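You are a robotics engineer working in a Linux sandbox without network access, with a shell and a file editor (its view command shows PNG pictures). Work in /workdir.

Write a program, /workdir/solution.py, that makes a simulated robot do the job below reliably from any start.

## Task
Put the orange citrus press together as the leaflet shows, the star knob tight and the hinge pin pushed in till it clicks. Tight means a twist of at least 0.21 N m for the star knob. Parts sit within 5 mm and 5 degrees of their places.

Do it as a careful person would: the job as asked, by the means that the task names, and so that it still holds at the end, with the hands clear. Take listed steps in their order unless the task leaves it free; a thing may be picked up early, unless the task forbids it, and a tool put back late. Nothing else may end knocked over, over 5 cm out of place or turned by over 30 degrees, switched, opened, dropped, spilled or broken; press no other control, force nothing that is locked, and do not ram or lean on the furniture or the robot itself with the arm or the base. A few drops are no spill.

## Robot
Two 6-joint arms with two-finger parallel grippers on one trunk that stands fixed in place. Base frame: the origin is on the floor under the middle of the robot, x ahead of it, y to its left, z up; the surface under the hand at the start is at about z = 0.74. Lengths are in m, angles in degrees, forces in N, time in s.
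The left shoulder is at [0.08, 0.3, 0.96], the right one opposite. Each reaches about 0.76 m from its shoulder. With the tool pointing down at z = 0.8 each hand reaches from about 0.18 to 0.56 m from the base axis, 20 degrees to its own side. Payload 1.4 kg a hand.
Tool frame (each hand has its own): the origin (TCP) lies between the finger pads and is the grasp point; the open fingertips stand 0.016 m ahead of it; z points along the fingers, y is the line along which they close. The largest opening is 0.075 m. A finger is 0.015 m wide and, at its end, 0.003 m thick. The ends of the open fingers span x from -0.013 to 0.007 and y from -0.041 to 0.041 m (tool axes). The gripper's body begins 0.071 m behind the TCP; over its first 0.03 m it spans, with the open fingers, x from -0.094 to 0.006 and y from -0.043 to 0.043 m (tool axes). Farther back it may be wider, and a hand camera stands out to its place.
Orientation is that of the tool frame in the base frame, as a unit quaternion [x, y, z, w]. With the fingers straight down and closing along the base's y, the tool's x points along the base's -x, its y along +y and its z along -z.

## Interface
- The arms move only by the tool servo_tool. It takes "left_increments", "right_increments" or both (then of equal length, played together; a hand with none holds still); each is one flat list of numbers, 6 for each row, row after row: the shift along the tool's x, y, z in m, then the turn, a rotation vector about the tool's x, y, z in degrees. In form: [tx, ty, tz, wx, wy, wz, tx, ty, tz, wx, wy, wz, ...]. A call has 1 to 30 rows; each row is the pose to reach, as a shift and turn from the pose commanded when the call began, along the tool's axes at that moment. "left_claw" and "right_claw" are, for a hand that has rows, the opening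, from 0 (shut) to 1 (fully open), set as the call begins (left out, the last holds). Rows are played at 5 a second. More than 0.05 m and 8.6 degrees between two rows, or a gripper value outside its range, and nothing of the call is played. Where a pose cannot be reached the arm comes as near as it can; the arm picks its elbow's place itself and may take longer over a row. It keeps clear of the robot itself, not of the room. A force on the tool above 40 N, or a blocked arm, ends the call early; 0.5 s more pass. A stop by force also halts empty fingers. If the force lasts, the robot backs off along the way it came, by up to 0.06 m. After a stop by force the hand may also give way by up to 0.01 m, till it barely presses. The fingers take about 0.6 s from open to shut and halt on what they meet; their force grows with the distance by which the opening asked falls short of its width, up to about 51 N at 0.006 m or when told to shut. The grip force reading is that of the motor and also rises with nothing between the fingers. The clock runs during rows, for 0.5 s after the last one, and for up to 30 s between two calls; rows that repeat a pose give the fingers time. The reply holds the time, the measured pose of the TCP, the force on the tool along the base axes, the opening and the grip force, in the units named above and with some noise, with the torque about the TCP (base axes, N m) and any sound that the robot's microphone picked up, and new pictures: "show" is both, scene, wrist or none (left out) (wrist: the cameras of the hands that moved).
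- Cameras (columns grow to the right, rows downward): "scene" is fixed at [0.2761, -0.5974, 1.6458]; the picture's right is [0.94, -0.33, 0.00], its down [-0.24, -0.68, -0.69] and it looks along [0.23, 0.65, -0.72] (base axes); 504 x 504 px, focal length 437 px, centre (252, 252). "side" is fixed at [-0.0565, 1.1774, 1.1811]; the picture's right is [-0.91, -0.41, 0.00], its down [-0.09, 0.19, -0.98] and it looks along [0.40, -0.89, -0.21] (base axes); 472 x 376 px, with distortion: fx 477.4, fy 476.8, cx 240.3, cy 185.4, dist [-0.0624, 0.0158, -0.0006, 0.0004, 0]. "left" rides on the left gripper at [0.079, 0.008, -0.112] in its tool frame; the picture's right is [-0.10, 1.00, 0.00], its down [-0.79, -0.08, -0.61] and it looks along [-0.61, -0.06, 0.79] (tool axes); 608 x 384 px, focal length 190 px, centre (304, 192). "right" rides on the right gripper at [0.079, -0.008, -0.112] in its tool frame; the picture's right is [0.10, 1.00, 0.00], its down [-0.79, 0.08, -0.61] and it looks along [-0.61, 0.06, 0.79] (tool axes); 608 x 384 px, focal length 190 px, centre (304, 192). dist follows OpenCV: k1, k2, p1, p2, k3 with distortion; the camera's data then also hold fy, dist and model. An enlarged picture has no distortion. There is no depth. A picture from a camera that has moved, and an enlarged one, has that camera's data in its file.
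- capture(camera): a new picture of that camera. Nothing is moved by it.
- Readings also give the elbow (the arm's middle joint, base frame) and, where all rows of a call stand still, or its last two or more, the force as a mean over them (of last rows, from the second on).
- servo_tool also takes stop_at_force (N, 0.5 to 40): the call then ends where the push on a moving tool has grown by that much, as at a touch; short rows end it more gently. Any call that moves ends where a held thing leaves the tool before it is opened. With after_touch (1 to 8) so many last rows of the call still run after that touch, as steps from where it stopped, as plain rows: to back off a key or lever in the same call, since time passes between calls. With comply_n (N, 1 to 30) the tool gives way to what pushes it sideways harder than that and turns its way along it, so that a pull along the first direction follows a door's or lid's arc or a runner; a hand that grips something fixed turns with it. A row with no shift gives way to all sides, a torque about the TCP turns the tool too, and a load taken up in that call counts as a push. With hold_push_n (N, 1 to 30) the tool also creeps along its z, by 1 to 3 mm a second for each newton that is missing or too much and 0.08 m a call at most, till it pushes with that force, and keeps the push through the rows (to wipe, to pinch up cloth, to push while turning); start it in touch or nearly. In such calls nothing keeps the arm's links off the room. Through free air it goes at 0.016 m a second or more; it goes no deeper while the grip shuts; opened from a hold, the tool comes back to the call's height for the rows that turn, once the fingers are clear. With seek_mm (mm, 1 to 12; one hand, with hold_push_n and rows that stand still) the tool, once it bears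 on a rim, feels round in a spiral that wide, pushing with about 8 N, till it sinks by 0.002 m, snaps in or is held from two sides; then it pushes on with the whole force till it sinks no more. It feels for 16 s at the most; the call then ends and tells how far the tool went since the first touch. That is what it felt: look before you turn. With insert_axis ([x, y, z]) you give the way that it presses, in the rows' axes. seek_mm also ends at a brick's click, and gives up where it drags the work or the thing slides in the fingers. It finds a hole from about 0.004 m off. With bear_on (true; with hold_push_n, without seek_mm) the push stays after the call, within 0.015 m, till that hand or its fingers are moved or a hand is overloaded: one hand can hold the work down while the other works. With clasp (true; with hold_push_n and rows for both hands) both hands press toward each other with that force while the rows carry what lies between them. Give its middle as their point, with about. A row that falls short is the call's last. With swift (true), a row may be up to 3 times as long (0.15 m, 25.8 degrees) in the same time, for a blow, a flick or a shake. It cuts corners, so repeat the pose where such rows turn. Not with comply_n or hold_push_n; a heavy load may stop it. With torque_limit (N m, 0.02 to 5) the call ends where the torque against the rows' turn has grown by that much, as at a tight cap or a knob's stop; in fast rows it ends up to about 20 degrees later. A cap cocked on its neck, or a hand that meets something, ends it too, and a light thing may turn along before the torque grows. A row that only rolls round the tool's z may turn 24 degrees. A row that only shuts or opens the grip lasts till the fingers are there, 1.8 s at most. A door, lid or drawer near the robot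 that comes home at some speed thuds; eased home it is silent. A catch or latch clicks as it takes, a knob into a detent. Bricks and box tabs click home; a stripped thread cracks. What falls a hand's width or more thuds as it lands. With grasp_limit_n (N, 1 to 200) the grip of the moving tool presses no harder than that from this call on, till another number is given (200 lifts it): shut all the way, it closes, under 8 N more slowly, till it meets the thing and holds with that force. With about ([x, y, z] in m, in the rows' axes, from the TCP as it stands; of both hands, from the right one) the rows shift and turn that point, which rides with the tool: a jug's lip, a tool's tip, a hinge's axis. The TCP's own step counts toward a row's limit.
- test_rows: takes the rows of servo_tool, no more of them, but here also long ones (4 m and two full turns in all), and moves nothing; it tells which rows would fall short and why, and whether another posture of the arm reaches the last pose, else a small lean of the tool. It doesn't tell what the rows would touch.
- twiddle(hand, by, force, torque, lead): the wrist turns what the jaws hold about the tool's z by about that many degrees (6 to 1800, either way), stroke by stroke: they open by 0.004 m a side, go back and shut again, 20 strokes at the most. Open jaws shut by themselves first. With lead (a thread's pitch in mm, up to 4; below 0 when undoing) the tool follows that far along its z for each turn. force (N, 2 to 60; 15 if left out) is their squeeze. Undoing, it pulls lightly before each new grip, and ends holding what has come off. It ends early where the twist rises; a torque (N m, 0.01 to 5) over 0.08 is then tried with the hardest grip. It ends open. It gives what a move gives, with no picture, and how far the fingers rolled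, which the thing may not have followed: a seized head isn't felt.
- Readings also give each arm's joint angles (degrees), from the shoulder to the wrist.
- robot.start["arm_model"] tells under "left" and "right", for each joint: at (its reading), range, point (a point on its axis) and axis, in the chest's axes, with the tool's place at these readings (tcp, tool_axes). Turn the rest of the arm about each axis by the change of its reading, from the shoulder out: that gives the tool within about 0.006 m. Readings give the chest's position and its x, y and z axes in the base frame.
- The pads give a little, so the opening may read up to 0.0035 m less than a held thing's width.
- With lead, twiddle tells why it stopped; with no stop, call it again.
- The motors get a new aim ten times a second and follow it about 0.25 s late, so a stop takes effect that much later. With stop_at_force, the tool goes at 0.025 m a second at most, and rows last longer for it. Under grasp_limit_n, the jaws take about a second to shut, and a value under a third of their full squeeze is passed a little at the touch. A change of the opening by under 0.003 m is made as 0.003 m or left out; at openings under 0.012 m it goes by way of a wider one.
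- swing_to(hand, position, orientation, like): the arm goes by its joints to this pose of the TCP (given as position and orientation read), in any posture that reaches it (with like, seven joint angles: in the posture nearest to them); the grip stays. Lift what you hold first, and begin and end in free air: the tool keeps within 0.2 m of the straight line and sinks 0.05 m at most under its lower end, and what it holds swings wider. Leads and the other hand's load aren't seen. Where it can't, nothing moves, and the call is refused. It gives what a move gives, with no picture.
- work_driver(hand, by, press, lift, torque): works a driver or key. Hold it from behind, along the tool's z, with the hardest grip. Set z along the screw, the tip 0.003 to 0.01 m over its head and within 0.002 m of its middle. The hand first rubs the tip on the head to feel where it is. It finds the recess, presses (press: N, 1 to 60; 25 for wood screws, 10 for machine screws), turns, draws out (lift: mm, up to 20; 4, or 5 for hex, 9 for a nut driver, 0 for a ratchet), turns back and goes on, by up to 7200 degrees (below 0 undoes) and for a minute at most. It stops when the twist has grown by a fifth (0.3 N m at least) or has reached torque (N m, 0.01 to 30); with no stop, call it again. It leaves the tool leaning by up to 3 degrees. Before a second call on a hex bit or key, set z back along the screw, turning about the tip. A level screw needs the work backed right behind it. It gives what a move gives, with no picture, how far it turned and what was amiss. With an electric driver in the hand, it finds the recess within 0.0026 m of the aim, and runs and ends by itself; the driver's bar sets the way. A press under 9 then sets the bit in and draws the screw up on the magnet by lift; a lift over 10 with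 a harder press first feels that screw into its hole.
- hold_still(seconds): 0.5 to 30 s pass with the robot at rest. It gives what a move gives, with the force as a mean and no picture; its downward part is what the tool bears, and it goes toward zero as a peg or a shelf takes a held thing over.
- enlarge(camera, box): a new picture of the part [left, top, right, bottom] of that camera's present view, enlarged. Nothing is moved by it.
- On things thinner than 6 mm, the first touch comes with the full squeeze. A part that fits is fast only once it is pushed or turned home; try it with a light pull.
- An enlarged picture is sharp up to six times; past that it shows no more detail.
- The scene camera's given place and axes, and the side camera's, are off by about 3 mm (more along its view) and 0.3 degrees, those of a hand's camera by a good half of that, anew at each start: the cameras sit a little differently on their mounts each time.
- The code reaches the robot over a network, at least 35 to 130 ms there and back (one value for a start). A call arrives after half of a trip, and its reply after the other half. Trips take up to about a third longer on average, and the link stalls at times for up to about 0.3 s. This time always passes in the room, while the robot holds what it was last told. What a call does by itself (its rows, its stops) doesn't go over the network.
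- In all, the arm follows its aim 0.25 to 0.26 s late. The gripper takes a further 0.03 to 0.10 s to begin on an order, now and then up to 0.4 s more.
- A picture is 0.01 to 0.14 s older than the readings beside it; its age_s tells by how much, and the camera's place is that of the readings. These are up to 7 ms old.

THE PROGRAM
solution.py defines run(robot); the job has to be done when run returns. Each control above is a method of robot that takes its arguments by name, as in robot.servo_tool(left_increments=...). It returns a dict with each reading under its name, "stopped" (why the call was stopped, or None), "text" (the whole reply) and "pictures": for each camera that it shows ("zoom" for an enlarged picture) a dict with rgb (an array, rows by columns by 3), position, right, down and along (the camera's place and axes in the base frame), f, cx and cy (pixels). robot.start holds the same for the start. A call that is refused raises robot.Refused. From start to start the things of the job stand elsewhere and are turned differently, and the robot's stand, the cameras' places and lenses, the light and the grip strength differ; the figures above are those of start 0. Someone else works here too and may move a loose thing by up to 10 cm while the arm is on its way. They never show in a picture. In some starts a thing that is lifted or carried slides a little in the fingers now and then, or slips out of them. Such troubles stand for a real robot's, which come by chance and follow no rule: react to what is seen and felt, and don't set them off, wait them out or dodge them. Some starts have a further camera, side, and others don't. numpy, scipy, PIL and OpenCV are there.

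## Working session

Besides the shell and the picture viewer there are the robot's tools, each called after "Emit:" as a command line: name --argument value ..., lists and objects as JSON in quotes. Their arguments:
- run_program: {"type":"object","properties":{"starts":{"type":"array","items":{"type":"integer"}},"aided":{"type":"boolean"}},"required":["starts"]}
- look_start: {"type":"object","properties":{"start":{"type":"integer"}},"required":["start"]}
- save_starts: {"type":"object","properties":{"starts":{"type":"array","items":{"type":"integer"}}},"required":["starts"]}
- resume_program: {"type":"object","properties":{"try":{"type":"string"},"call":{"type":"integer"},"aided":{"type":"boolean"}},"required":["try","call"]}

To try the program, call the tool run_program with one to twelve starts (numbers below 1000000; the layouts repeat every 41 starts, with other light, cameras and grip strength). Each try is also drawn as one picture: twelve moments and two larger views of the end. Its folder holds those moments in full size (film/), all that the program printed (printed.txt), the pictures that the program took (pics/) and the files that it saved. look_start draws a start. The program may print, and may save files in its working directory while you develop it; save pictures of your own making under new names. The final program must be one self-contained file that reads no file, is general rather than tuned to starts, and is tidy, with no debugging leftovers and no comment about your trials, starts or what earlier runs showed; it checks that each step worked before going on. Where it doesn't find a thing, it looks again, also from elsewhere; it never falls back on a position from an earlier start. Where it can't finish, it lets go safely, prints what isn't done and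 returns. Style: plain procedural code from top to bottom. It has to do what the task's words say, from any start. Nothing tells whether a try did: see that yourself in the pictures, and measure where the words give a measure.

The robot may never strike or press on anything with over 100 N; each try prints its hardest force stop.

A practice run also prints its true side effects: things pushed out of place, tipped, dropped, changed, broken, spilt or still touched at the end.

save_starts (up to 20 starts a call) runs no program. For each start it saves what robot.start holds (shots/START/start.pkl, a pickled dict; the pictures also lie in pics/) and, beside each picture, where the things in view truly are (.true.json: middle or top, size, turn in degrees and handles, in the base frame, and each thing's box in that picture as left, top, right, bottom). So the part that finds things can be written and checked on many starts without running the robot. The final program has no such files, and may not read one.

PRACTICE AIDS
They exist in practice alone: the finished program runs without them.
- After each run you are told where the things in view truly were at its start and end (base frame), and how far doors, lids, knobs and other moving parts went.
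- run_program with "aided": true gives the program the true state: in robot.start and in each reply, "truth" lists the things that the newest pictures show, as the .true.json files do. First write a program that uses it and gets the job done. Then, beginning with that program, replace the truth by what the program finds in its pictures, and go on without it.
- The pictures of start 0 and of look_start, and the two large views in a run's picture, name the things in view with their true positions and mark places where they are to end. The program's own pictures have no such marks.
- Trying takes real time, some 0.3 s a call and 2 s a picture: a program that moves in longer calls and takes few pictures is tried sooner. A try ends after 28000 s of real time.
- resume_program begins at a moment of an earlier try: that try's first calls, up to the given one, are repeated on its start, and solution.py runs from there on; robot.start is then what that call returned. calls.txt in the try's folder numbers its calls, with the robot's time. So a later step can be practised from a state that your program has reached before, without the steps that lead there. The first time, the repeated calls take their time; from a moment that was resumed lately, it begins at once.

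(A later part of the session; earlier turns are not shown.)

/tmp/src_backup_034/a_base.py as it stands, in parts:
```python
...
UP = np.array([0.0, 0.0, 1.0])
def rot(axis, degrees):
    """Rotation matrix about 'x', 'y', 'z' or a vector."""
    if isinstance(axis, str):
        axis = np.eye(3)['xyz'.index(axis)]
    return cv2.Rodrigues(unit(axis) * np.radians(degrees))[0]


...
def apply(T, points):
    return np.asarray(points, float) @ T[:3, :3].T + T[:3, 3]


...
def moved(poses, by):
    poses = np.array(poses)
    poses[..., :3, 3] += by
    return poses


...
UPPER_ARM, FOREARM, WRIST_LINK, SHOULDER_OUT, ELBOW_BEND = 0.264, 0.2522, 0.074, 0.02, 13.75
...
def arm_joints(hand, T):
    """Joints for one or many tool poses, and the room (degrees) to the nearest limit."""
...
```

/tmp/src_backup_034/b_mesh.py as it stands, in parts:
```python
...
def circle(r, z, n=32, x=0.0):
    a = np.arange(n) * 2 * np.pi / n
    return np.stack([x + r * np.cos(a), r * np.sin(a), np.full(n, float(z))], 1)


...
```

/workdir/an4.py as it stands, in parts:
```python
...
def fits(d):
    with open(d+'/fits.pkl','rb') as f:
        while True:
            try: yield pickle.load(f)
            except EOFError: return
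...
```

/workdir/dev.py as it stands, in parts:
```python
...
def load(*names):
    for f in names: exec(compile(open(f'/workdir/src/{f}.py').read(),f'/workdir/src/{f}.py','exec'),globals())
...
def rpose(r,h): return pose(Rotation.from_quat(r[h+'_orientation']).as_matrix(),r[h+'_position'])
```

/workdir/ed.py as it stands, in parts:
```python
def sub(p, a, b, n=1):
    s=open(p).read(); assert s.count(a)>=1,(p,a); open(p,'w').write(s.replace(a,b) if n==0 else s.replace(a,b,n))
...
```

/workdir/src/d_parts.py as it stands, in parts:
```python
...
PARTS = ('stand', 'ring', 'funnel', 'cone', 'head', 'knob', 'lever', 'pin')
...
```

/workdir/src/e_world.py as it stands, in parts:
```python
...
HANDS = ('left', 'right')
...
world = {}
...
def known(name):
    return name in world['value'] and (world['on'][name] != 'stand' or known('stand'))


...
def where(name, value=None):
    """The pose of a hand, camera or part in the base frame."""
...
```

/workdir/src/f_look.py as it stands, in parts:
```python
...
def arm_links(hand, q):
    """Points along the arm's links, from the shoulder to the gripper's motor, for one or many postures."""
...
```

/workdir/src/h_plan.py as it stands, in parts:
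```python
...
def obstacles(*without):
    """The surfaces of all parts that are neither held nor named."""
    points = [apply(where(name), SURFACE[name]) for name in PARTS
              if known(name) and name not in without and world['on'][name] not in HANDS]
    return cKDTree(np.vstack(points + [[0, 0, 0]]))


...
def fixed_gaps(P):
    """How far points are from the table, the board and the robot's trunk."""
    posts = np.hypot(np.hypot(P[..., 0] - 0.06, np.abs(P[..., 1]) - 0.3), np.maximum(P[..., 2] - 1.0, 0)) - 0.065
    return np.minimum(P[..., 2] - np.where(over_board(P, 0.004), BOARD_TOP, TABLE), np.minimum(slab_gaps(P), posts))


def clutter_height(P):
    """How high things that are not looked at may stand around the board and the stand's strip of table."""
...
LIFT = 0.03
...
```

```bash
cd /workdir; grep -n -B14 -A14 "TROUBLE" runs/037_start488/log.txt | cut -c1-200; echo; grep -v '^  ' runs/037_start489/log.txt | tail -60 | cut -c1-160
```

```text
789-    learn m290  
790-  #365 s r n6 16 off [ 2.1  1.2 -0.5] 0.9 F[-9 -4  2] tq0.08 w40.0 
791-  #366 s r n1  off [ 0.5 -0.6  1. ] 0.3 F[-10  -3   2] tq0.05 w40.0 
792-  #367 s r n1  off [ 0.3 -0.5  0.5] 0.3 F[-9 -3  2] tq-0.02 w40.0 
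793-  #368 s r n1  off [-0.6  0.4 -0.9] 0.2 F[0 1 0] tq0.00 w40.0 
794-  #369 s r n3 on w=0 200 off [ 0.4 -0.2 -0.9] 0.4 F[0 1 1] tq-0.03 w20.9 
795-  #370 s r n1 on  off [ 0.3  0.1 -0.5] 0.1 F[-8 -2  2] tq0.03 w20.9 
796-  #371 s r n5  off [ -5.6  -3.2 -11. ] 2.2 F[ 2  0 -4] tq0.02 w20.9 
797-  m292 #372 r lever ok sc0.81 ev18 su1 co0.78 len109 d[-1.2  2.2  0.1][-0.8 -0.  -0.6] 0.1s
798-  m293 #372 r lever~ ok sc0.81 ev20 su1 co0.80 len109 d[-1.2  3.3 -0.8][-2.  -0.3 -1. ] 0.1s
799-    learn m292  
800-put_down(right lever . .) #372
801-   EXTRA the right forearm leant on something, up to 13 N 
802-  #373 s r n23  off [46.9  3.9 -6.2] 12.8 F[ 2  1 -2] tq0.02 w20.9 stopped in row 22 (right hand): the arm was blocked (forearm on something outside); the commanded pose is now the measured one
803:TROUBLE the right arm was stopped on its way
804-recover() #373
805-  #374 s r n1 on  off [-0.1 -0.2 -0.1] 0.0 F[ 1  0 -1] tq0.00 w20.9 
806-  #375 s r n5  off [-2.1 -1.9 -3.1] 0.8 F[ 0  0 -4] tq-0.02 w20.9 
807-find_in_hand(right lever) #375
808-  m294 #376 r lever ok sc0.89 ev20 su0 co0.93 len112 d[-0.9 -0.9  0.8][2.3 0.5 0.8] 0.1s
809-  m295 #376 r lever ok sc0.91 ev18 su3 co0.88 len109 d[  7.2  39.2 -21.1][  1.9  -8.2 -14.7] 0.1s
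810-  m296 #376 r lever ok sc0.87 ev18 su3 co0.91 len104 d[  5.6 -39.6  21.9][ 0.9  8.6 15.5] 0.1s
811-  m297 #376 r lever NO sc0.89 ev-6 su27 co0.87 len113 d[ 28.9  75.2 -40.7][  2.3 -17.1 -30. ] 0.1s
812-  m298 #376 r lever NO sc0.26 ev-1 su5 co0.85 len312 d[ -3.5 -14.2  -4.3][-0.4  0.9  9.1] 0.1s
813-  m299 #376 r lever ok sc0.57 ev4 su9 co0.59 len119 d[-2.2 17.6 -9.6][ -1.8  -6.6 -12.5] 0.1s
814-  m300 #376 r lever NO sc0.06 ev-4 su0 co1.00 len190 d[-1.1  1.6 -1.6][ 0.6 -1.  -0.3] 0.1s
815-  m301 #376 r lever NO sc0.32 ev0 su8 co0.57 len182 d[ 6.7  5.6 -8.1][-0.5 -5.9 -7.3] 0.2s
816-  m302 #376 r lever NO sc0.12 ev-7 su5 co0.80 len373 d[ -3.6  12.7 -10.8][-0.1 -2.  -0.6] 0.1s
817-    learn m294  

next_step() #207
take(left head lean0 w33) #207
bring(left head .) #218
line_up(left head . 0.053) #222
line_up(left head . 0.031) #226
slide_in(left head .) #229
lower(left head .) #231
leave(left head) #233
next_step() #237
take(left knob lean0 w30) #237
start_thread(left) #247
bring(left knob .) #247
line_up(left knob . 0.015) #252
sway_in(left knob . 0.005 0.0015 .) #256
screw_down(left) #263
tighten(left 251.5 483.3) #342
next_step() #353
take(left lever lean20 w11) #353
bring(left lever .) #365
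line_up(left lever . 0.043) #369
line_up(left lever . 0.024) #380
slide_in(left lever .) #387
sway_in(left lever . 0.0135 0.0018) #387
line_up(left lever . 0.024) #392
sway_in(left lever . 0.0135 0.0025) #396
line_up(left lever . 0.024) #401
sway_in(left lever . 0.0135 0.003) #405
lower(left lever .) #408
leave(left lever) #410
next_step() #414
take(left pin lean0 w22) #414
put_down(left pin . .) #424
next_step() #432
take(left pin lean10 w22) #432
bring(left pin .) #442
line_up(left pin . 0.04) #447
slide_in(left pin .) #449
push_through(left pin .) #451
line_up(left pin . 0.04) #470
sway_in(left pin . 0.0295 0.0025) #477
push_through(left pin .) #480
line_up(left pin . 0.04) #500
sway_in(left pin . 0.0295 0.003) #509
push_through(left pin .) #512
line_up(left pin . 0.04) #532
sway_in(left pin . 0.0295 0.0018) #549
push_through(left pin .) #552
line_up(left pin . 0.04) #572
sway_in(left pin . 0.0295 0.0025) #580
push_through(left pin .) #583
leave(left pin) #589
TROUBLE the hinge pin is not where it was
recover() #595
look_below(left) #597
next_step() #598
click_pin() #598
next_step() #615
straighten_lever() #615
next_step() #626
END calls 627 sim 859s fast ['knob', 'lever', 'pin'] real 1959s cpu 85s fitted ['ring', 'funnel', 'cone', 'head', 'knob', 'lever', 'pin']
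```

```bash
cd /workdir; grep -H "EXTRA" runs/03[3-7]_*/log.txt | grep -v "heard" | cut -c1-200; echo; grep -h "heard" runs/03[4-7]_*/log.txt | sort | uniq -c; cat tp.py; sed -n 1,140p src/h_plan.py
```

```text
runs/033_start146/log.txt:   EXTRA right hand out of reach, approached as far as the arm can row 3 (row 3: the arm would meet the robot's body; short by 0.007 m and 0.0 degrees)
runs/033_start169/log.txt:   EXTRA left hand out of reach, approached as far as the arm can row 5 (row 5: joint 6 at its end (1 is at the shoulder); short by 0.002 m and 15.0 degrees)
runs/033_start169/log.txt:   EXTRA left hand out of reach, approached as far as the arm can row 1 (row 1: joint 6 at its end (1 is at the shoulder); short by 0.001 m and 13.0 degrees)
runs/033_start169/log.txt:   EXTRA left hand out of reach, approached as far as the arm can row 1 (row 1: joint 6 at its end (1 is at the shoulder); short by 0.001 m and 13.0 degrees)
runs/033_start187/log.txt:   EXTRA right hand out of reach, approached as far as the arm can row 3 (row 3: the arm would meet the robot's body; short by 0.012 m and 0.0 degrees)
runs/034_start306/log.txt:   EXTRA left hand out of reach, approached as far as the arm can row 6 (row 6: joint 6 at its end (1 is at the shoulder); short by 0.002 m and 14.0 degrees)
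runs/034_start306/log.txt:   EXTRA left hand out of reach, approached as far as the arm can row 1 (row 1: joint 6 at its end (1 is at the shoulder); short by 0.001 m and 13.0 degrees)
runs/034_start306/log.txt:   EXTRA left hand out of reach, approached as far as the arm can row 1 (row 1: joint 6 at its end (1 is at the shoulder); short by 0.001 m and 13.0 degrees)
runs/034_start306/log.txt:   EXTRA left hand out of reach, approached as far as the arm can row 5 (row 5: joint 6 at its end (1 is at the shoulder); short by 0.001 m and 5.0 degrees)
runs/034_start306/log.txt:   EXTRA left hand out of reach, approached as far as the arm can row 1 (row 1: joint 6 at its end (1 is at the shoulder); short by 0.001 m and 13.0 degrees)
runs/034_start306/log.txt:   EXTRA left hand out of reach, approached as far as the arm can row 1 (row 1: joint 6 at its end (1 is at the shoulder); short by 0.001 m and 13.0 degrees)
runs/035_start310/log.txt:   EXTRA right hand out of reach, approached as far as the arm can row 3 (row 3: the arm would meet the robot's body; short by 0.008 m and 0.0 degrees)
runs/035_start351/log.txt:   EXTRA right hand out of reach, approached as far as the arm can row 4 (row 4: the arm would meet the robot's body; short by 0.006 m and 0.0 degrees)
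runs/037_start474/log.txt:   EXTRA right hand out of reach, approached as far as the arm can row 4 (row 4: the arm would meet the robot's body; short by 0.004 m and 0.0 degrees)
runs/037_start488/log.txt:   EXTRA the right forearm leant on something, up to 13 N 

     46    EXTRA heard snap
from dev import *
import dev
load('e_world','f_look','g_search','h_plan','i_move'); from dev import *
def state(run,call):
    f=open(f'runs/{run}/steps.pkl','rb')
    while True:
        c,s=pickle.load(f)
        if c>=call: world.clear(); world.update(s); return c
def lean(g): return int(round(np.degrees(np.arccos(-g['T'][2,2]))))
def saved_view(run,n,cam):
    vs=sorted(glob.glob(f'runs/{run}/v*.jpg'),key=lambda p:int(p.split('/v')[-1][:-4])); ps=sorted(glob.glob(f'runs/{run}/pics/*zoom.png'),key=lambda p:int(p.split('/')[-1].split('_')[0]))
    v=as_view(load_pic(ps[vs.index(f'runs/{run}/v{n:03d}.jpg')])); v['frame']=cam+' camera'
    if cam in HANDS: note_reading(cam, v['camera']@inv(world['lens'][cam]['mount']))
    return v


# ---------------------------------------------------------------- room to move

def obstacles(*without):
    """The surfaces of all parts that are neither held nor named."""
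    points = [apply(where(name), SURFACE[name]) for name in PARTS
              if known(name) and name not in without and world['on'][name] not in HANDS]
    return cKDTree(np.vstack(points + [[0, 0, 0]]))


def over_board(points, margin=0.0):
    if not known('board'):
        return np.ones(np.shape(points)[:-1], bool)
    local = apply(inv(where('board')), points)
    return (np.abs(local[..., :2]) < MESH['board']['V'].max(0)[:2] + margin).all(-1)


def slab_gaps(P):
    ahead, off = P[..., 0] - SLAB_FRONT, np.abs(P[..., 2] - SLAB_MIDDLE) - SLAB_HALF
    return np.hypot(np.maximum(ahead, 0), np.maximum(off, 0)) + np.minimum(np.maximum(ahead, off), 0)


def fixed_gaps(P):
    """How far points are from the table, the board and the robot's trunk."""
    posts = np.hypot(np.hypot(P[..., 0] - 0.06, np.abs(P[..., 1]) - 0.3), np.maximum(P[..., 2] - 1.0, 0)) - 0.065
    return np.minimum(P[..., 2] - np.where(over_board(P, 0.004), BOARD_TOP, TABLE), np.minimum(slab_gaps(P), posts))


def clutter_height(P):
    """How high things that are not looked at may stand around the board and the stand's strip of table."""
    if not known('board') or not known('stand'):
        return np.where(P[..., 0] > 0.2, 0.97, TABLE)
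    x, y = P[..., 0], P[..., 1] - where('board')[1, 3]
    height = np.where((y < -0.21) | (y > 0.39), 0.78, TABLE)
    height = np.where((y > 0.48) & (x > 0.2), 0.95, height)
    return np.maximum(height, TABLE + np.minimum(2 * (x - world['far']), 0.3))


def gripper_at(tools, width):
    points, side, margin = GRIPPER
    across = np.reshape(width, (-1, 1, 1)) / 2 * side[:, None] * tools[:, None, :3, 1]
    return carried(tools, points) + across, margin


def gaps(hand, tools, width, tree, load=None, far=0.02, passing=False):
    """For each tool pose, the least gap (up to far) between the arm, with its load, and anything else.

    The fingers keep off unseen clutter only in passing."""
    def least(P, margin, wary):
        near = np.minimum(tree.query(P, distance_upper_bound=far + np.max(margin))[0], fixed_gaps(P))
        return (np.minimum(near, np.where(wary, P[..., 2] - clutter_height(P), far + 1)) - margin).min(1)

    motor = carried(tools, np.array([(-0.044, 0, -0.1), (-0.044, 0, -0.14)]))
    links = np.concatenate([arm_links(hand, arm_joints(hand, tools)[0])[:, 4:], motor], 1)
    found = np.minimum(least(*gripper_at(tools, width), passing | (GRIPPER[1] == 0)), least(links, 0.048, True))
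    if load is not None:
        found = np.minimum(found, least(carried(tools, load), 0.001, passing))
    return np.minimum(found, far)


def room(hand, tools):
    """Degrees left to the nearest joint limit, allowing for the joints' errors."""
    q = arm_joints(hand, tools)[0]
    return np.minimum(arm_joints(hand, tools)[1], joint_room(q - np.degrees(world['value'][hand + ' joints'])))


# ---------------------------------------------------------------- grasps

def pinch(point, width, leans, depths=(2, 5, 8), about=('z', 0), fitting=(), middle=-3.0, cost=0.0):
    """Grasps across a point of a part (mm), closing along its y turned by about, leaning by each of leans.

    A positive lean lowers the hand's camera. The leans in fitting are those at which the part may be fitted."""
    grasps = []
    for lean in leans:
        for depth in depths:
            x = middle + 5 * np.sin(np.radians(lean))
            T = shift(*np.array(point) / 1000) @ turn(*about) @ turn('y', 180 - lean)
            grasps.append(dict(T=T @ shift(-x / 1000, 0, -depth / 1000), width=width / 1000, fits=lean in fitting,
                               cost=cost + 0.06 * depth + 0.5 * (wrap(lean, 180) / 60) ** 2))
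    return grasps


def straddle(frame, width, leans, low, top, fitting=(), cost=0.0):
    """Grasps of a wall that runs along a frame's x: the fingers reach down to low (mm), centred below its top."""
    grasps = []
    for lean in leans:
        P = GRIPPER[0][GRIPPER[1] == 1] @ rot('y', 180 - lean).T
        rise = low / 1000 - P[:, 2].min()
        x = P[P[:, 2] + rise < top / 1000, 0]
        grasps.append(dict(T=frame @ shift(-(x.min() + x.max()) / 2, 0, rise) @ turn('y', 180 - lean),
                           width=width / 1000, fits=lean in fitting, cost=cost + 0.4 + 0.5 * (lean / 60) ** 2))
    return grasps


def grasps_of(name):
    """The grasps of a part in which the open fingers are clear of it."""
    every, some, flipped = range(-180, 180, 15), range(-60, 61, 10), ('z', 180)
    if name == 'stand':
        grasps = [g for k in range(4)
                  for g in pinch((0, 0, 180), 19.6, range(-30, 51, 10), (2,), ('z', 90 * k), cost=3.0 * (k % 2))]
    elif name == 'ring':
        grasps = (pinch((29, 0, 21.5), 13.6, (0,), (8,), fitting=(0,))
                  + pinch((30, 0, 21.5), 13.6, (4,), (8,), fitting=(4,))
                  + pinch((-2, 0, 20), 33, every, (2, 8)) + pinch((-2, 0, 20), 33, every, (2, 8), flipped))
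        for a in range(-135, 136, 45):
            for side in (90, -90):
                wall = shift(0.085) @ turn('z', a) @ shift(0.044) @ turn('z', side)
                grasps += straddle(wall, 11, some, 2.5, 11.6, range(31) if abs(a) == 90 else (), 0.3)
    elif name == 'funnel':
        leans = range(-40, 71, 5)
        grasps = [g for side in (0.0445, -0.0445) for g in straddle(shift(0, side), 5, leans, 38, 50, leans)]
        for side in (1, -1):
            grasps += pinch((0, -47 * side, 41.2), 17.5, (0,), (10.5,), ('x', 90 * side), cost=0.4)
        grasps += pinch((0, 0, 4.5), 31.2, range(90, 271, 15), (6, 10), cost=0.3)
    elif name == 'cone':
        grasps = straddle(np.eye(4), 49, range(-45, 61, 5), 4.8, 14, range(-30, 51))
        for about in (('z', 0), flipped):
            by_brim = pinch((0, 1.5, 37), 1.5, some, (11,), about, cost=0.5)
            grasps += [dict(g, T=turn('x', 90) @ g['T']) for g in by_brim]
    elif name == 'head':
        grasps = (pinch((-1, 0, 21), 33, range(-180, 180, 10), (2, 6), fitting=(0, 10, 20, 30))
                  + pinch((-1, 0, 21), 33, every, (2, 6), flipped))
        for side in (90, -90):
            grasps += pinch((-1, 0, 18), 36, every, (2, 6), ('x', side), cost=0.2)
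    elif name == 'knob':
        grasps = pinch((0, 0, 15), 30, (0,), (4,), fitting=(0,), middle=0.0, cost=-0.2)
        for a in (0, 30):
            grasps += pinch((0, 0, 15), 30 + a / 20, range(-180, 180, 10), (4, 8, 12), ('z', a), cost=a / 300)
            grasps += pinch((0, 0, 8), 30 + a / 20, range(-125, -99, 5), (8, 12), ('z', a), cost=0.3)
        grasps += straddle(shift(0, 0, 0.023) @ turn('z', 30) @ turn('y', 180), 31.5, range(-50, 51, 10), 2.5, 12.8)
        for a in (90, -90):
            grasps += pinch((0, 0, 11.5), 23, (0, 20, 40), (4,), ('x', a), cost=0.6)
    elif name == 'lever':
        grasps = pinch((75, 0, 0), 11.2, range(-90, 91, 10), (4,), fitting=(0, 10, 20))
        for about in (('z', 0), flipped):
            grasps += pinch((108, 0, 0), 11.2, every, (4,), about, cost=0.2)
        by_handle = [g for a in every for g in pinch((144, 0, 0), 21, range(-45, 46, 15), (4, 8), ('x', a), cost=0.6)]
        grasps += by_handle + [dict(g, T=shift(0.144) @ turn('z', 180) @ shift(-0.144) @ g['T']) for g in by_handle]
    else:
```

View /workdir/runs/037_start488/film.png

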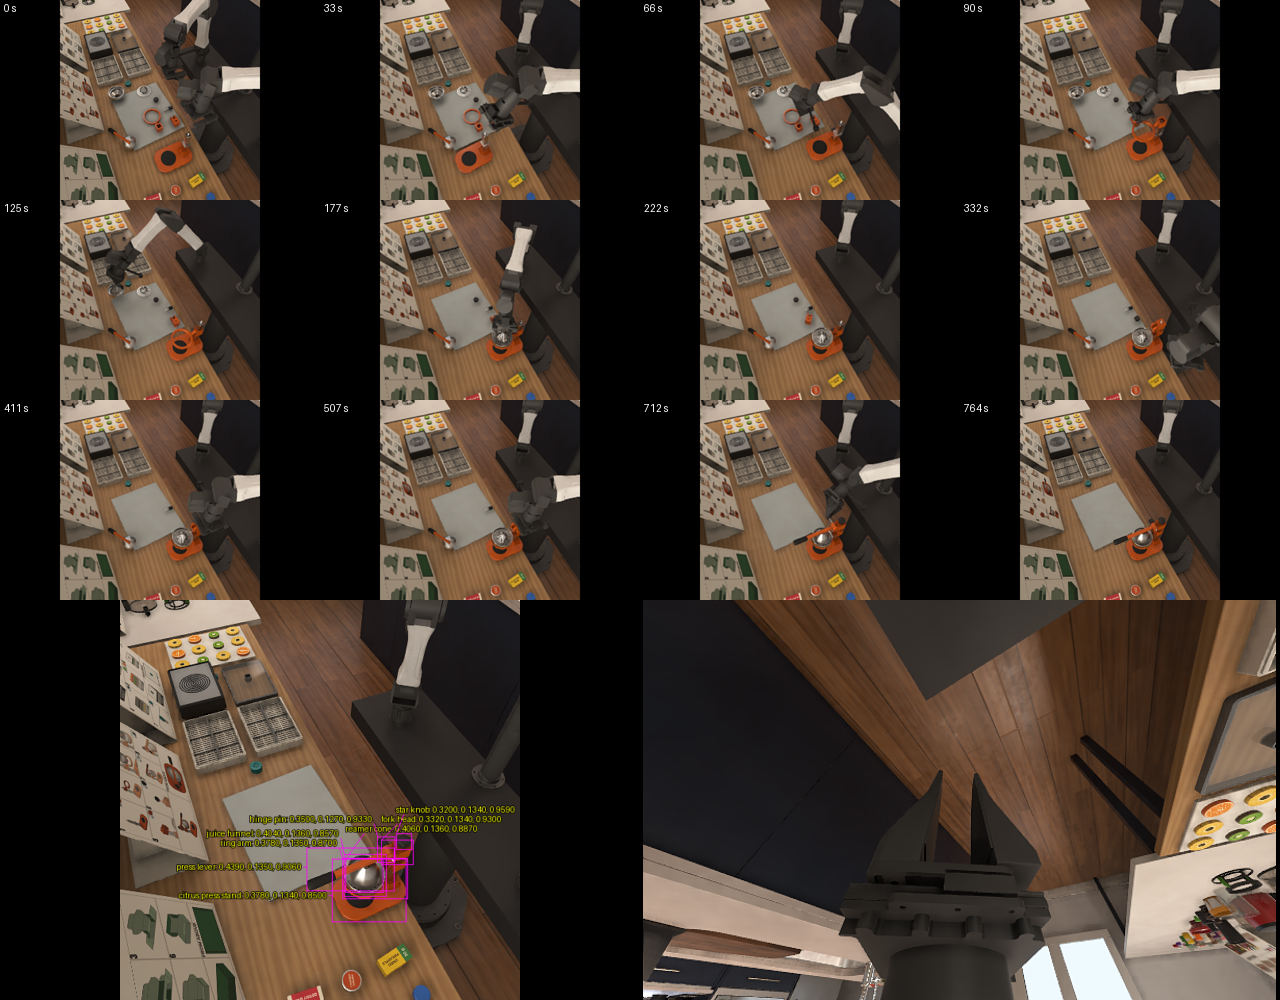

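```bash
cd /workdir; sed -n 371,378p runs/037_start488/calls.txt | cut -c1-300; ls runs/037_start488 | head -20; ls runs/037_start488/film; cat > t488.py <<'E'
from tp import *
import pickle
run='037_start488'
f=open(f'runs/{run}/fits.pkl','rb')
while True:
    n,v,name,slack,s=pickle.load(f)
    if n in (292,294):
        world.clear(); world.update(s)
        T=where('right'); print(n,v['id'],T[:3,3].round(3),world['joints']['right'].round(1), world['reply'].get('right_elbow'), world['reply']['right_joint angles'], world['reply']['left_joint angles'])
        print(arm_links('right',arm_joints('right',T[None])[0])[0].round(3))
        print('stand',where('stand')[:3,3].round(3))
    if n>294: break
E
python3 t488.py; grep -n "def arm_links" -A14 src/*.py; grep -n "SLAB" src/d_parts.py src/e_world.py
```

```text
371 562.5 s servo_tool
372 562.5 s enlarge
373 568.5 s servo_tool
374 569.3 s servo_tool
375 570.9 s servo_tool
376 570.9 s enlarge
377 575.4 s servo_tool
378 575.5 s enlarge
calls.txt
film
film.png
fits.pkl
log.txt
pics
printed.txt
solution.py
steps.pkl
v005.jpg
v006.jpg
v007.jpg
v008.jpg
v009.jpg
v010.jpg
v011.jpg
v012.jpg
v013.jpg
v014.jpg
v015.jpg
00_0s.png
01_33s.png
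02_66s.png
03_90s.png
04_125s.png
05_177s.png
06_222s.png
07_332s.png
08_411s.png
09_507s.png
10_712s.png
11_764s.png
292 372 [ 0.692 -0.079  0.79 ] [ 16.3  72.5  45.3  21.9 -27.6 -77.3] [0.3209, -0.2239, 1.038] [16.3, 72.9, 0.0, 44.6, 22.2, 62.3, -77.2] [-125.4, -10.5, 0.0, 109.7, 77.3, 90.9, -3.3]
[[ 0.079 -0.294  0.96 ]
 [ 0.14  -0.277  0.98 ]
 [ 0.2   -0.259  1.   ]
 [ 0.26  -0.242  1.02 ]
 [ 0.321 -0.224  1.04 ]
 [ 0.36  -0.213  1.03 ]
 [ 0.399 -0.201  1.02 ]
 [ 0.438 -0.19   1.01 ]
 [ 0.477 -0.178  0.999]
 [ 0.516 -0.167  0.989]
 [ 0.555 -0.155  0.979]
 [ 0.579 -0.149  0.951]
 [ 0.602 -0.142  0.923]]
stand [0.328 0.131 0.74 ]
294 376 [ 0.4   -0.079  0.864] [51.  41.5 87.6 49.9 47.1 -0.1] [0.183, -0.149, 1.1578] [51.0, 41.5, 0.0, 87.7, 49.7, 137.1, -0.1] [-125.4, -10.4, 0.0, 109.6, 77.3, 90.9, -3.3]
[[ 0.073 -0.284  0.96 ]
 [ 0.1   -0.251  1.01 ]
 [ 0.128 -0.217  1.059]
 [ 0.155 -0.183  1.109]
 [ 0.183 -0.149  1.158]
 [ 0.206 -0.119  1.14 ]
 [ 0.23  -0.09   1.122]
 [ 0.254 -0.06   1.104]
 [ 0.278 -0.031  1.086]
 [ 0.302 -0.001  1.068]
 [ 0.326  0.028  1.05 ]
 [ 0.327  0.029  1.013]
 [ 0.328  0.03   0.976]]
stand [0.328 0.131 0.74 ]
src/f_look.py:34:def arm_links(hand, q):
src/f_look.py-35-    """Points along the arm's links, from the shoulder to the gripper's motor, for one or many postures."""
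src/f_look.py-36-    az, a2, a3, pitch = np.radians([q[..., 0], q[..., 1], q[..., 1] + q[..., 2] - ELBOW_BEND, q[..., 1:4].sum(-1)])
src/f_look.py-37-    flat = np.stack([np.cos(az), np.sin(az), 0 * az], -1)
src/f_look.py-38-    points = [SHOULDER[hand] + SHOULDER_OUT * flat]
src/f_look.py-39-    for length, a, n in ((UPPER_ARM, a2, 4), (FOREARM, a3, 6), (WRIST_LINK, pitch, 2)):
src/f_look.py-40-        for _ in range(n):
src/f_look.py-41-            points.append(points[-1] + length / n * (np.sin(a)[..., None] * flat + np.cos(a)[..., None] * UP))
src/f_look.py-42-    return np.stack(points, -2)
src/f_look.py-43-
src/f_look.py-44-
src/f_look.py-45-def arm_bodies(hand):
src/f_look.py-46-    """An arm as meshes with their poses, for what it hides."""
src/f_look.py-47-    links = arm_links(hand, world['joints'][hand])[[0, 4, 10, 12]]
src/f_look.py-48-    solids = []
src/d_parts.py:151:SLAB_FRONT, SLAB_MIDDLE, SLAB_HALF = 0.165, 0.82, 0.037  # The slab that bears the arms.
src/d_parts.py:152:SLAB = mesh(loft([oblong(0, 1000 * SLAB_FRONT, 450, 1000 * (SLAB_MIDDLE + z)) for z in (-SLAB_HALF, SLAB_HALF)],
```

```bash
cd /workdir; cat > t488.py <<'E'
from tp import *
import pickle
run='037_start488'
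f=open(f'runs/{run}/fits.pkl','rb')
while True:
    n,v,name,slack,s=pickle.load(f)
    if n==294: break
world.clear(); world.update(s)
np.set_printoptions(precision=3,suppress=True)
for h in HANDS: print(h, np.degrees(world['value'][h+' joints']))
T=where('right')
for dz in (0,-0.04):
    t=moved(T,dz*UP); q=arm_joints('right',t[None])[0]; L=arm_links('right',q)[0]; print(q); print(L[[4,10,11,12]])
    tree=obstacles(); print(tree.query(L)[0])
    print(apply(t,[(-0.044,0,-0.1),(-0.044,0,-0.14),(-0.044,0,-0.1665),(0.079,0,-0.112)]))
print(LIFT)
for n in PARTS:
    if known(n): print(n, where(n)[:3,3])
E
python3 t488.py; ls runs/037_start488/pics | head -5; ls runs/037_start488/pics | wc -l; grep -n "GRIPPER =" -B22 -A3 src/d_parts.py
```

```text
left [-0.15  -0.276  0.372 -2.078  0.574 -2.961]
right [-0.044 -0.097  0.255 -1.244  1.616  0.615]
[[50.954 41.384 87.771 48.641 48.625  0.493]]
[[ 0.183 -0.149  1.158]
 [ 0.326  0.028  1.05 ]
 [ 0.327  0.029  1.013]
 [ 0.328  0.03   0.976]]
[0.38  0.375 0.381 0.37  0.355 0.314 0.273 0.233 0.194 0.156 0.121 0.099 0.087]
[[ 0.368  0.     0.932]
 [ 0.344  0.018  0.958]
 [ 0.328  0.03   0.976]
 [ 0.283 -0.089  0.934]]
[[50.954 45.711 90.258 41.826 48.625  0.493]]
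[[ 0.192 -0.138  1.144]
 [ 0.326  0.028  1.01 ]
 [ 0.327  0.029  0.973]
 [ 0.328  0.03   0.936]]
[0.38  0.37  0.372 0.357 0.336 0.294 0.253 0.213 0.173 0.134 0.098 0.088 0.085]
[[ 0.368  0.     0.892]
 [ 0.344  0.018  0.918]
 [ 0.328  0.03   0.936]
 [ 0.283 -0.089  0.894]]
0.03
stand [0.328 0.131 0.74 ]
ring [0.328 0.132 0.853]
funnel [0.412 0.133 0.831]
cone [0.414 0.133 0.868]
head [0.328 0.131 0.912]
knob [0.328 0.131 0.948]
lever [0.497 0.032 0.868]
pin [ 0.369 -0.099  0.759]
000_left.json
000_left.png
000_right.json
000_right.png
000_scene.json
302
132-    return [loft([oblong(-95, 7, 44, PALM), oblong(-95, 7, 44, -82)], HIDING),
133-            lathe([(33, -82), (33, -190)], HIDING, n=8, x=-44)]
134-
135-
136-def gripper_mesh(width):
137-    return mesh(finger(1, width, 0.7), finger(-1, width, 0.7), *gripper_body())
138-
139-
140-def gripper_points():
141-    """Points on the shut gripper, the side to which each moves as it opens, and the margin that each wants."""
142-    fine, coarse = cloud(mesh(finger(1, 0)), 0.004), cloud(mesh(finger(1, 0)), 0.014)
143-    one = np.vstack([fine[fine[:, 2] > 0.002], coarse[coarse[:, 2] < 0]])
144-    body = cloud(mesh(gripper_body()[0], loft([oblong(68, 99, 20, -102), oblong(68, 99, 20, -136)], HIDING),
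145-                      loft([oblong(-10, 68, 6, -114), oblong(-10, 68, 6, -126)], HIDING)), 0.022)
146-    points = np.vstack([one, one * [1, -1, 1], body])
147-    side = np.repeat([1, -1, 0], [len(one), len(one), len(body)])
148-    return points, side, np.interp(points[:, 2], [-0.11, -0.08, -0.02, 0.002], [0.012, 0.003, 0.0015, 0])
149-
150-
151-SLAB_FRONT, SLAB_MIDDLE, SLAB_HALF = 0.165, 0.82, 0.037  # The slab that bears the arms.
152-SLAB = mesh(loft([oblong(0, 1000 * SLAB_FRONT, 450, 1000 * (SLAB_MIDDLE + z)) for z in (-SLAB_HALF, SLAB_HALF)],
153-                 HIDING))
154:GRIPPER = gripper_points()
155-GRIPPER_TIPS = np.array([(7, 0, 16), (-13, 0, 16), (-75, 0, -42), (-44, 44, -47), (-44, -44, -47),
156-                         (99, 0, -102)]) / 1000
```

View /workdir/runs/037_start488/film/10_712s.png

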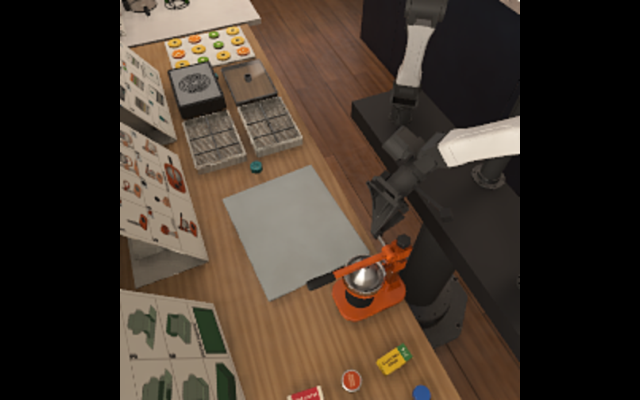

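```bash
cd /workdir; cat dev.py | head -60; sed -n 1,60p src/f_look.py; cat start0/pics/000_side.json | head -50
```

```text
import sys,os,json,pickle,glob,time
sys.path.insert(0,'/workdir')
from mont import mont
def load(*names):
    for f in names: exec(compile(open(f'/workdir/src/{f}.py').read(),f'/workdir/src/{f}.py','exec'),globals())
load('a_base','b_mesh','c_fit','c_match','d_parts')
np.set_printoptions(precision=3,suppress=True,linewidth=200)
TN=dict(ring='ring arm',head='fork head',lever='press lever',pin='hinge pin',knob='star knob',cone='reamer cone',funnel='juice funnel',stand='citrus press stand')
def true_pose(n,t):
    m=MESH[n]; lo=m['V'].min(0); lo[2]=0 if n in('stand','cone') else lo[2]; c=(m['V'].max(0)+lo)/2
    return pose(rot('z',t['yaw']+(90 if n=='pin' else 0)),t['centre'])@shift(*-c)
def dots(img,view,m,T,others=(),M=None,count=300,col=None):
    s=outline(view,m,T,others,count)
    if s is None: return img
    uv=project(view,apply(T,s['points']))
    if M is not None: uv=uv@M[:,:2].T+M[:,2]
    for (u,v),r,b in zip(uv,s['red'],s['bright']):
        cv2.circle(img,(int(round(u*16)),int(round(v*16))),10,col or ((0,255,0) if r else (255,255,0) if b else (255,0,255)),-1,cv2.LINE_AA,4)
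    return img
def show(view,m,T,others=(),out=330):
    uv=project(view,apply(T,m['V'])); c=(uv.max(0)+uv.min(0))/2; h=(uv.max(0)-uv.min(0)).max()/2*1.1
    M=np.array([[out/2/h,0,out/2-c[0]*out/2/h],[0,out/2/h,out/2-c[1]*out/2/h]])
    return dots(cv2.warpAffine(view['rgb'][...,::-1],M,(out,out),flags=cv2.INTER_CUBIC),view,m,T,others,M)
def load_pic(path):
    j=json.load(open(path[:-4]+'.json')); j['rgb']=cv2.imread(path)[...,::-1].copy(); return j
def cov(p,a): return np.diag(np.concatenate([np.broadcast_to(p,3),np.radians(np.broadcast_to(a,3))])**2)
def rpose(r,h): return pose(Rotation.from_quat(r[h+'_orientation']).as_matrix(),r[h+'_position'])


# ---------------------------------------------------------------- looking at things

def photograph(camera, points, margin=0.01):
    """An enlarged picture that takes in these points of the base frame, or None if they are out of view."""
    lens = world['lens'][camera]
    P = apply(inv(where(camera + ' camera')), points)
    P = P[P[:, 2] > 0.03]
    if not len(P):
        return None
    uv, pad = project(lens, P), margin * lens['f'] / P[:, 2:]
    low, high = np.maximum((uv - pad).min(0), 0), np.minimum((uv + pad).max(0), lens['size'])
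    if (high - low < 4).any():
        return None
    half = lens['size'] * np.clip(((high - low) / lens['size']).max(), 1 / 6, 1) / 2
    middle = np.clip((low + high) / 2, half, lens['size'] - half)
    box = [int(round(v)) for v in (*(middle - half), *(middle + half))]
    return enlarged(camera, box)


def enlarged(camera, box):
    view = as_view(world['robot'].enlarge(camera=camera, box=box)['pictures']['zoom'])
    view['frame'] = camera + ' camera'
    if camera in HANDS:
        note_reading(camera, view['camera'] @ inv(world['lens'][camera]['mount']))
    return view


def whole_view(camera):
    return enlarged(camera, [0, 0, *map(int, world['lens'][camera]['size'])])


def arm_links(hand, q):
    """Points along the arm's links, from the shoulder to the gripper's motor, for one or many postures."""
    az, a2, a3, pitch = np.radians([q[..., 0], q[..., 1], q[..., 1] + q[..., 2] - ELBOW_BEND, q[..., 1:4].sum(-1)])
    flat = np.stack([np.cos(az), np.sin(az), 0 * az], -1)
    points = [SHOULDER[hand] + SHOULDER_OUT * flat]
    for length, a, n in ((UPPER_ARM, a2, 4), (FOREARM, a3, 6), (WRIST_LINK, pitch, 2)):
        for _ in range(n):
            points.append(points[-1] + length / n * (np.sin(a)[..., None] * flat + np.cos(a)[..., None] * UP))
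    return np.stack(points, -2)


def arm_bodies(hand):
    """An arm as meshes with their poses, for what it hides."""
    links = arm_links(hand, world['joints'][hand])[[0, 4, 10, 12]]
    solids = []
    for a, b in zip(links, links[1:]):
        along = Rotation.align_vectors([b - a], [UP])[0].as_matrix()
        length = 1000 * np.linalg.norm(b - a)
        solids.append(lathe([(48, -30), (48, length + 30)], HIDING, place=pose(along, a), n=6))
    return [(gripper_mesh(opening(hand)), where(hand)), (mesh(*solids), np.eye(4))]


def in_front(view, name):
    """The bodies that may hide a part or lie behind it, with their poses in the camera's frame."""
    to_camera = inv(where(view['frame']))
    bodies = [(MESH[other], where(other)) for other in PARTS if other != name and known(other)] + [(SLAB, np.eye(4))]
    for hand in HANDS:
{"position": [-0.0565, 1.1774, 1.1811], "right": [-0.911, -0.4124, 0.0], "down": [-0.0868, 0.1918, -0.9776], "along": [0.4032, -0.8906, -0.2105], "f": 477.4, "cx": 240.3, "cy": 185.4, "fy": 476.8, "dist": [-0.0624, 0.0158, -0.0006, 0.0004, 0], "model": "radial", "age_s": 0.049}
```

```bash
cd /workdir; cat > twr.py <<'E'
from tp import *
ims=[]
for st in (0,1,2,3,4,5):
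    S=pickle.load(open(f'shots/{st}/start.pkl','rb'))
    if 'side' not in S['pictures']: continue
    p=S['pictures']['side']; R=np.array([p['right'],p['down'],p['along']])
    img=cv2.resize(p['rgb'][...,::-1].copy(),None,fx=4,fy=4,interpolation=cv2.INTER_CUBIC)
    T=rpose(S,'left'); q=arm_joints('left',T[None])[0][0]; L=arm_links('left',q)
    out=-(rot('z',q[0])@rot('y',q[1:4].sum()))[:,0]
    def px(P):
        c=R@(P-p['position']); return 4*np.array([p['f']*c[0]/c[2]+p['cx'],p['f']*c[1]/c[2]+p['cy']]),4*p['f']/c[2]
    for P,col in [(x,(0,255,0)) for x in L[8:]]+[(L[-1]+0.045*out,(0,0,255))]+[(x,(255,255,0)) for x in apply(T,[(-0.044,0,-0.1),(-0.044,0,-0.14)])]:
        uv,s=px(P); cv2.circle(img,tuple(uv.astype(int)),int(0.048*s),col,1); cv2.circle(img,tuple(uv.astype(int)),3,col,-1)
    uv,s=px(L[-1]); u,v=uv.astype(int); img=cv2.copyMakeBorder(img,400,400,400,400,0)
    c=img[v+400-330:v+400+370,u+400-330:u+400+330]; c=np.clip(255*(c/255.)**0.6,0,255).astype(np.uint8); ims.append(c)
cv2.imwrite('/tmp/m.png',np.hstack(ims[:2]))
E
python3 twr.py
```

```text
(no output)
```

View /tmp/m.png

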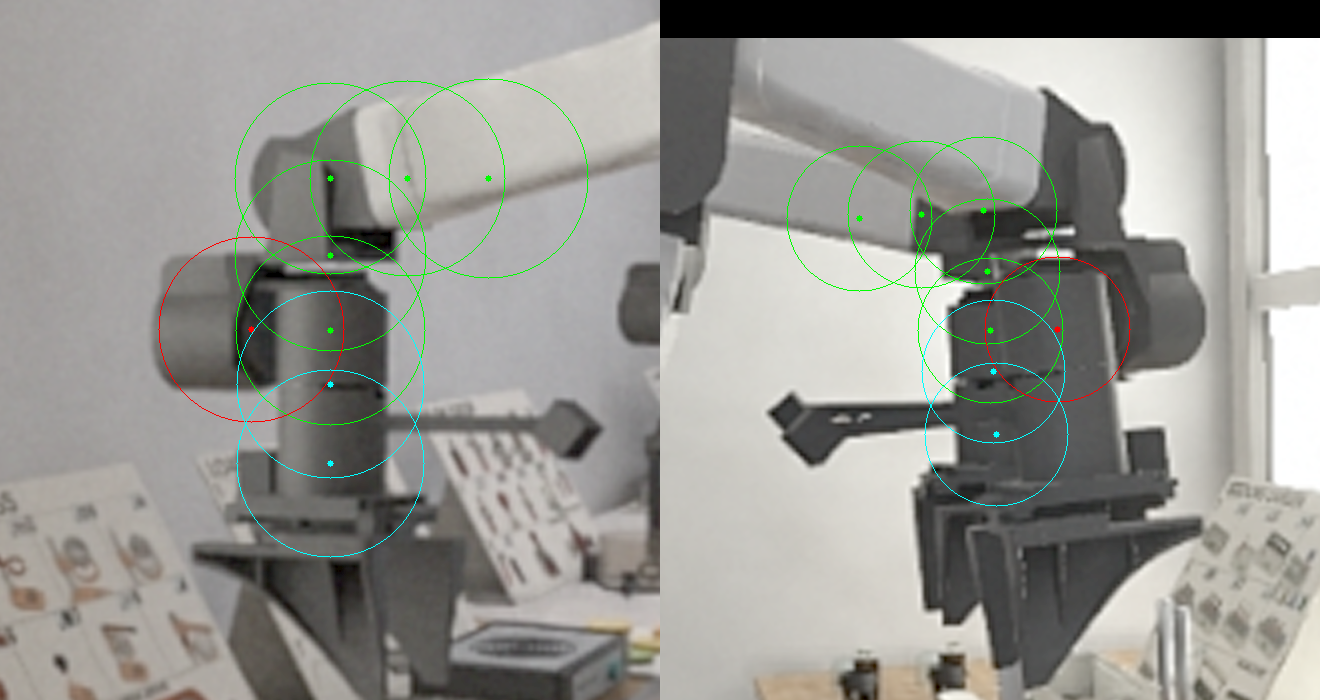

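```bash
cd /workdir; python3 - <<'E'
from ed import sub
sub('src/f_look.py','''    """Points along the arm's links, from the shoulder to the gripper's motor, for one or many postures."""''','''    """Points along the arm's links, from the shoulder to the wrist and out to its motor, for one or many postures."""''')
sub('src/f_look.py','''((UPPER_ARM, a2, 4), (FOREARM, a3, 6), (WRIST_LINK, pitch, 2)):''','''((UPPER_ARM, a2, 4), (FOREARM, a3, 6), (WRIST_LINK, pitch, 2), (0.06, pitch - np.pi / 2, 1)):''')
E
cat > twr2.py <<'E'
from tp import *
for run in sorted(glob.glob('runs/03[4-7]_*')):
    f=open(run+'/fits.pkl','rb'); seen=set(); low=[]
    while True:
        try: n,v,name,slack,s=pickle.load(f)
        except EOFError: break
        h=v['frame'].split()[0]
        if h not in HANDS or v['id'] in seen: continue
        seen.add(v['id']); world.clear(); world.update(s)
        if 'far' not in world: continue
        P=arm_links(h,arm_joints(h,where(h)[None])[0])[0,-1:]
        g=np.array([obstacles().query(P)[0][0],fixed_gaps(P)[0],(P[:,2]-clutter_height(P))[0]])-0.048
        if g.min()<0.02: low.append((v['id'],h[0],name,int(g.argmin()),round(1000*g.min())))
    print(run[5:],low[:8],flush=True)
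E
time python3 twr2.py
```

```text
034_start287 []
034_start290 []
034_start291 []
034_start293 []
034_start296 []
034_start300 []
034_start302 []
034_start304 []
034_start305 []
034_start306 []
034_start307 []
034_start308 [(438, 'r', 'pin', 0, 12), (444, 'r', 'pin', 0, 13)]
035_start292 []
035_start299 []
035_start301 []
035_start310 [(264, 'r', 'knob', 0, 19), (267, 'r', 'knob', 0, 18)]
035_start311 [(563, 'r', 'pin', 0, 17), (570, 'r', 'pin', 0, 16)]
035_start315 []
035_start318 [(267, 'r', 'knob', 0, 3), (274, 'r', 'knob', 0, 4)]
035_start321 []
035_start322 []
035_start323 []
035_start351 [(236, 'r', 'knob', 0, 9), (239, 'r', 'knob', 0, 11)]
035_start359 []
036_start411 []
036_start412 []
036_start417 []
036_start418 []
036_start420 []
036_start421 []
036_start426 []
036_start432 []
036_start435 []
036_start436 []
036_start437 []
036_start439 []
037_start435 []
037_start439 []
037_start463 []
037_start474 [(252, 'r', 'knob', 0, 19), (255, 'r', 'knob', 0, 19)]
037_start476 []
037_start480 []
037_start481 []
037_start483 []
037_start484 []
037_start488 [(376, 'r', 'lever', 0, 3)]
037_start489 []
037_start490 []
real	0m35.307s
user	0m33.969s
sys	0m1.329s
```

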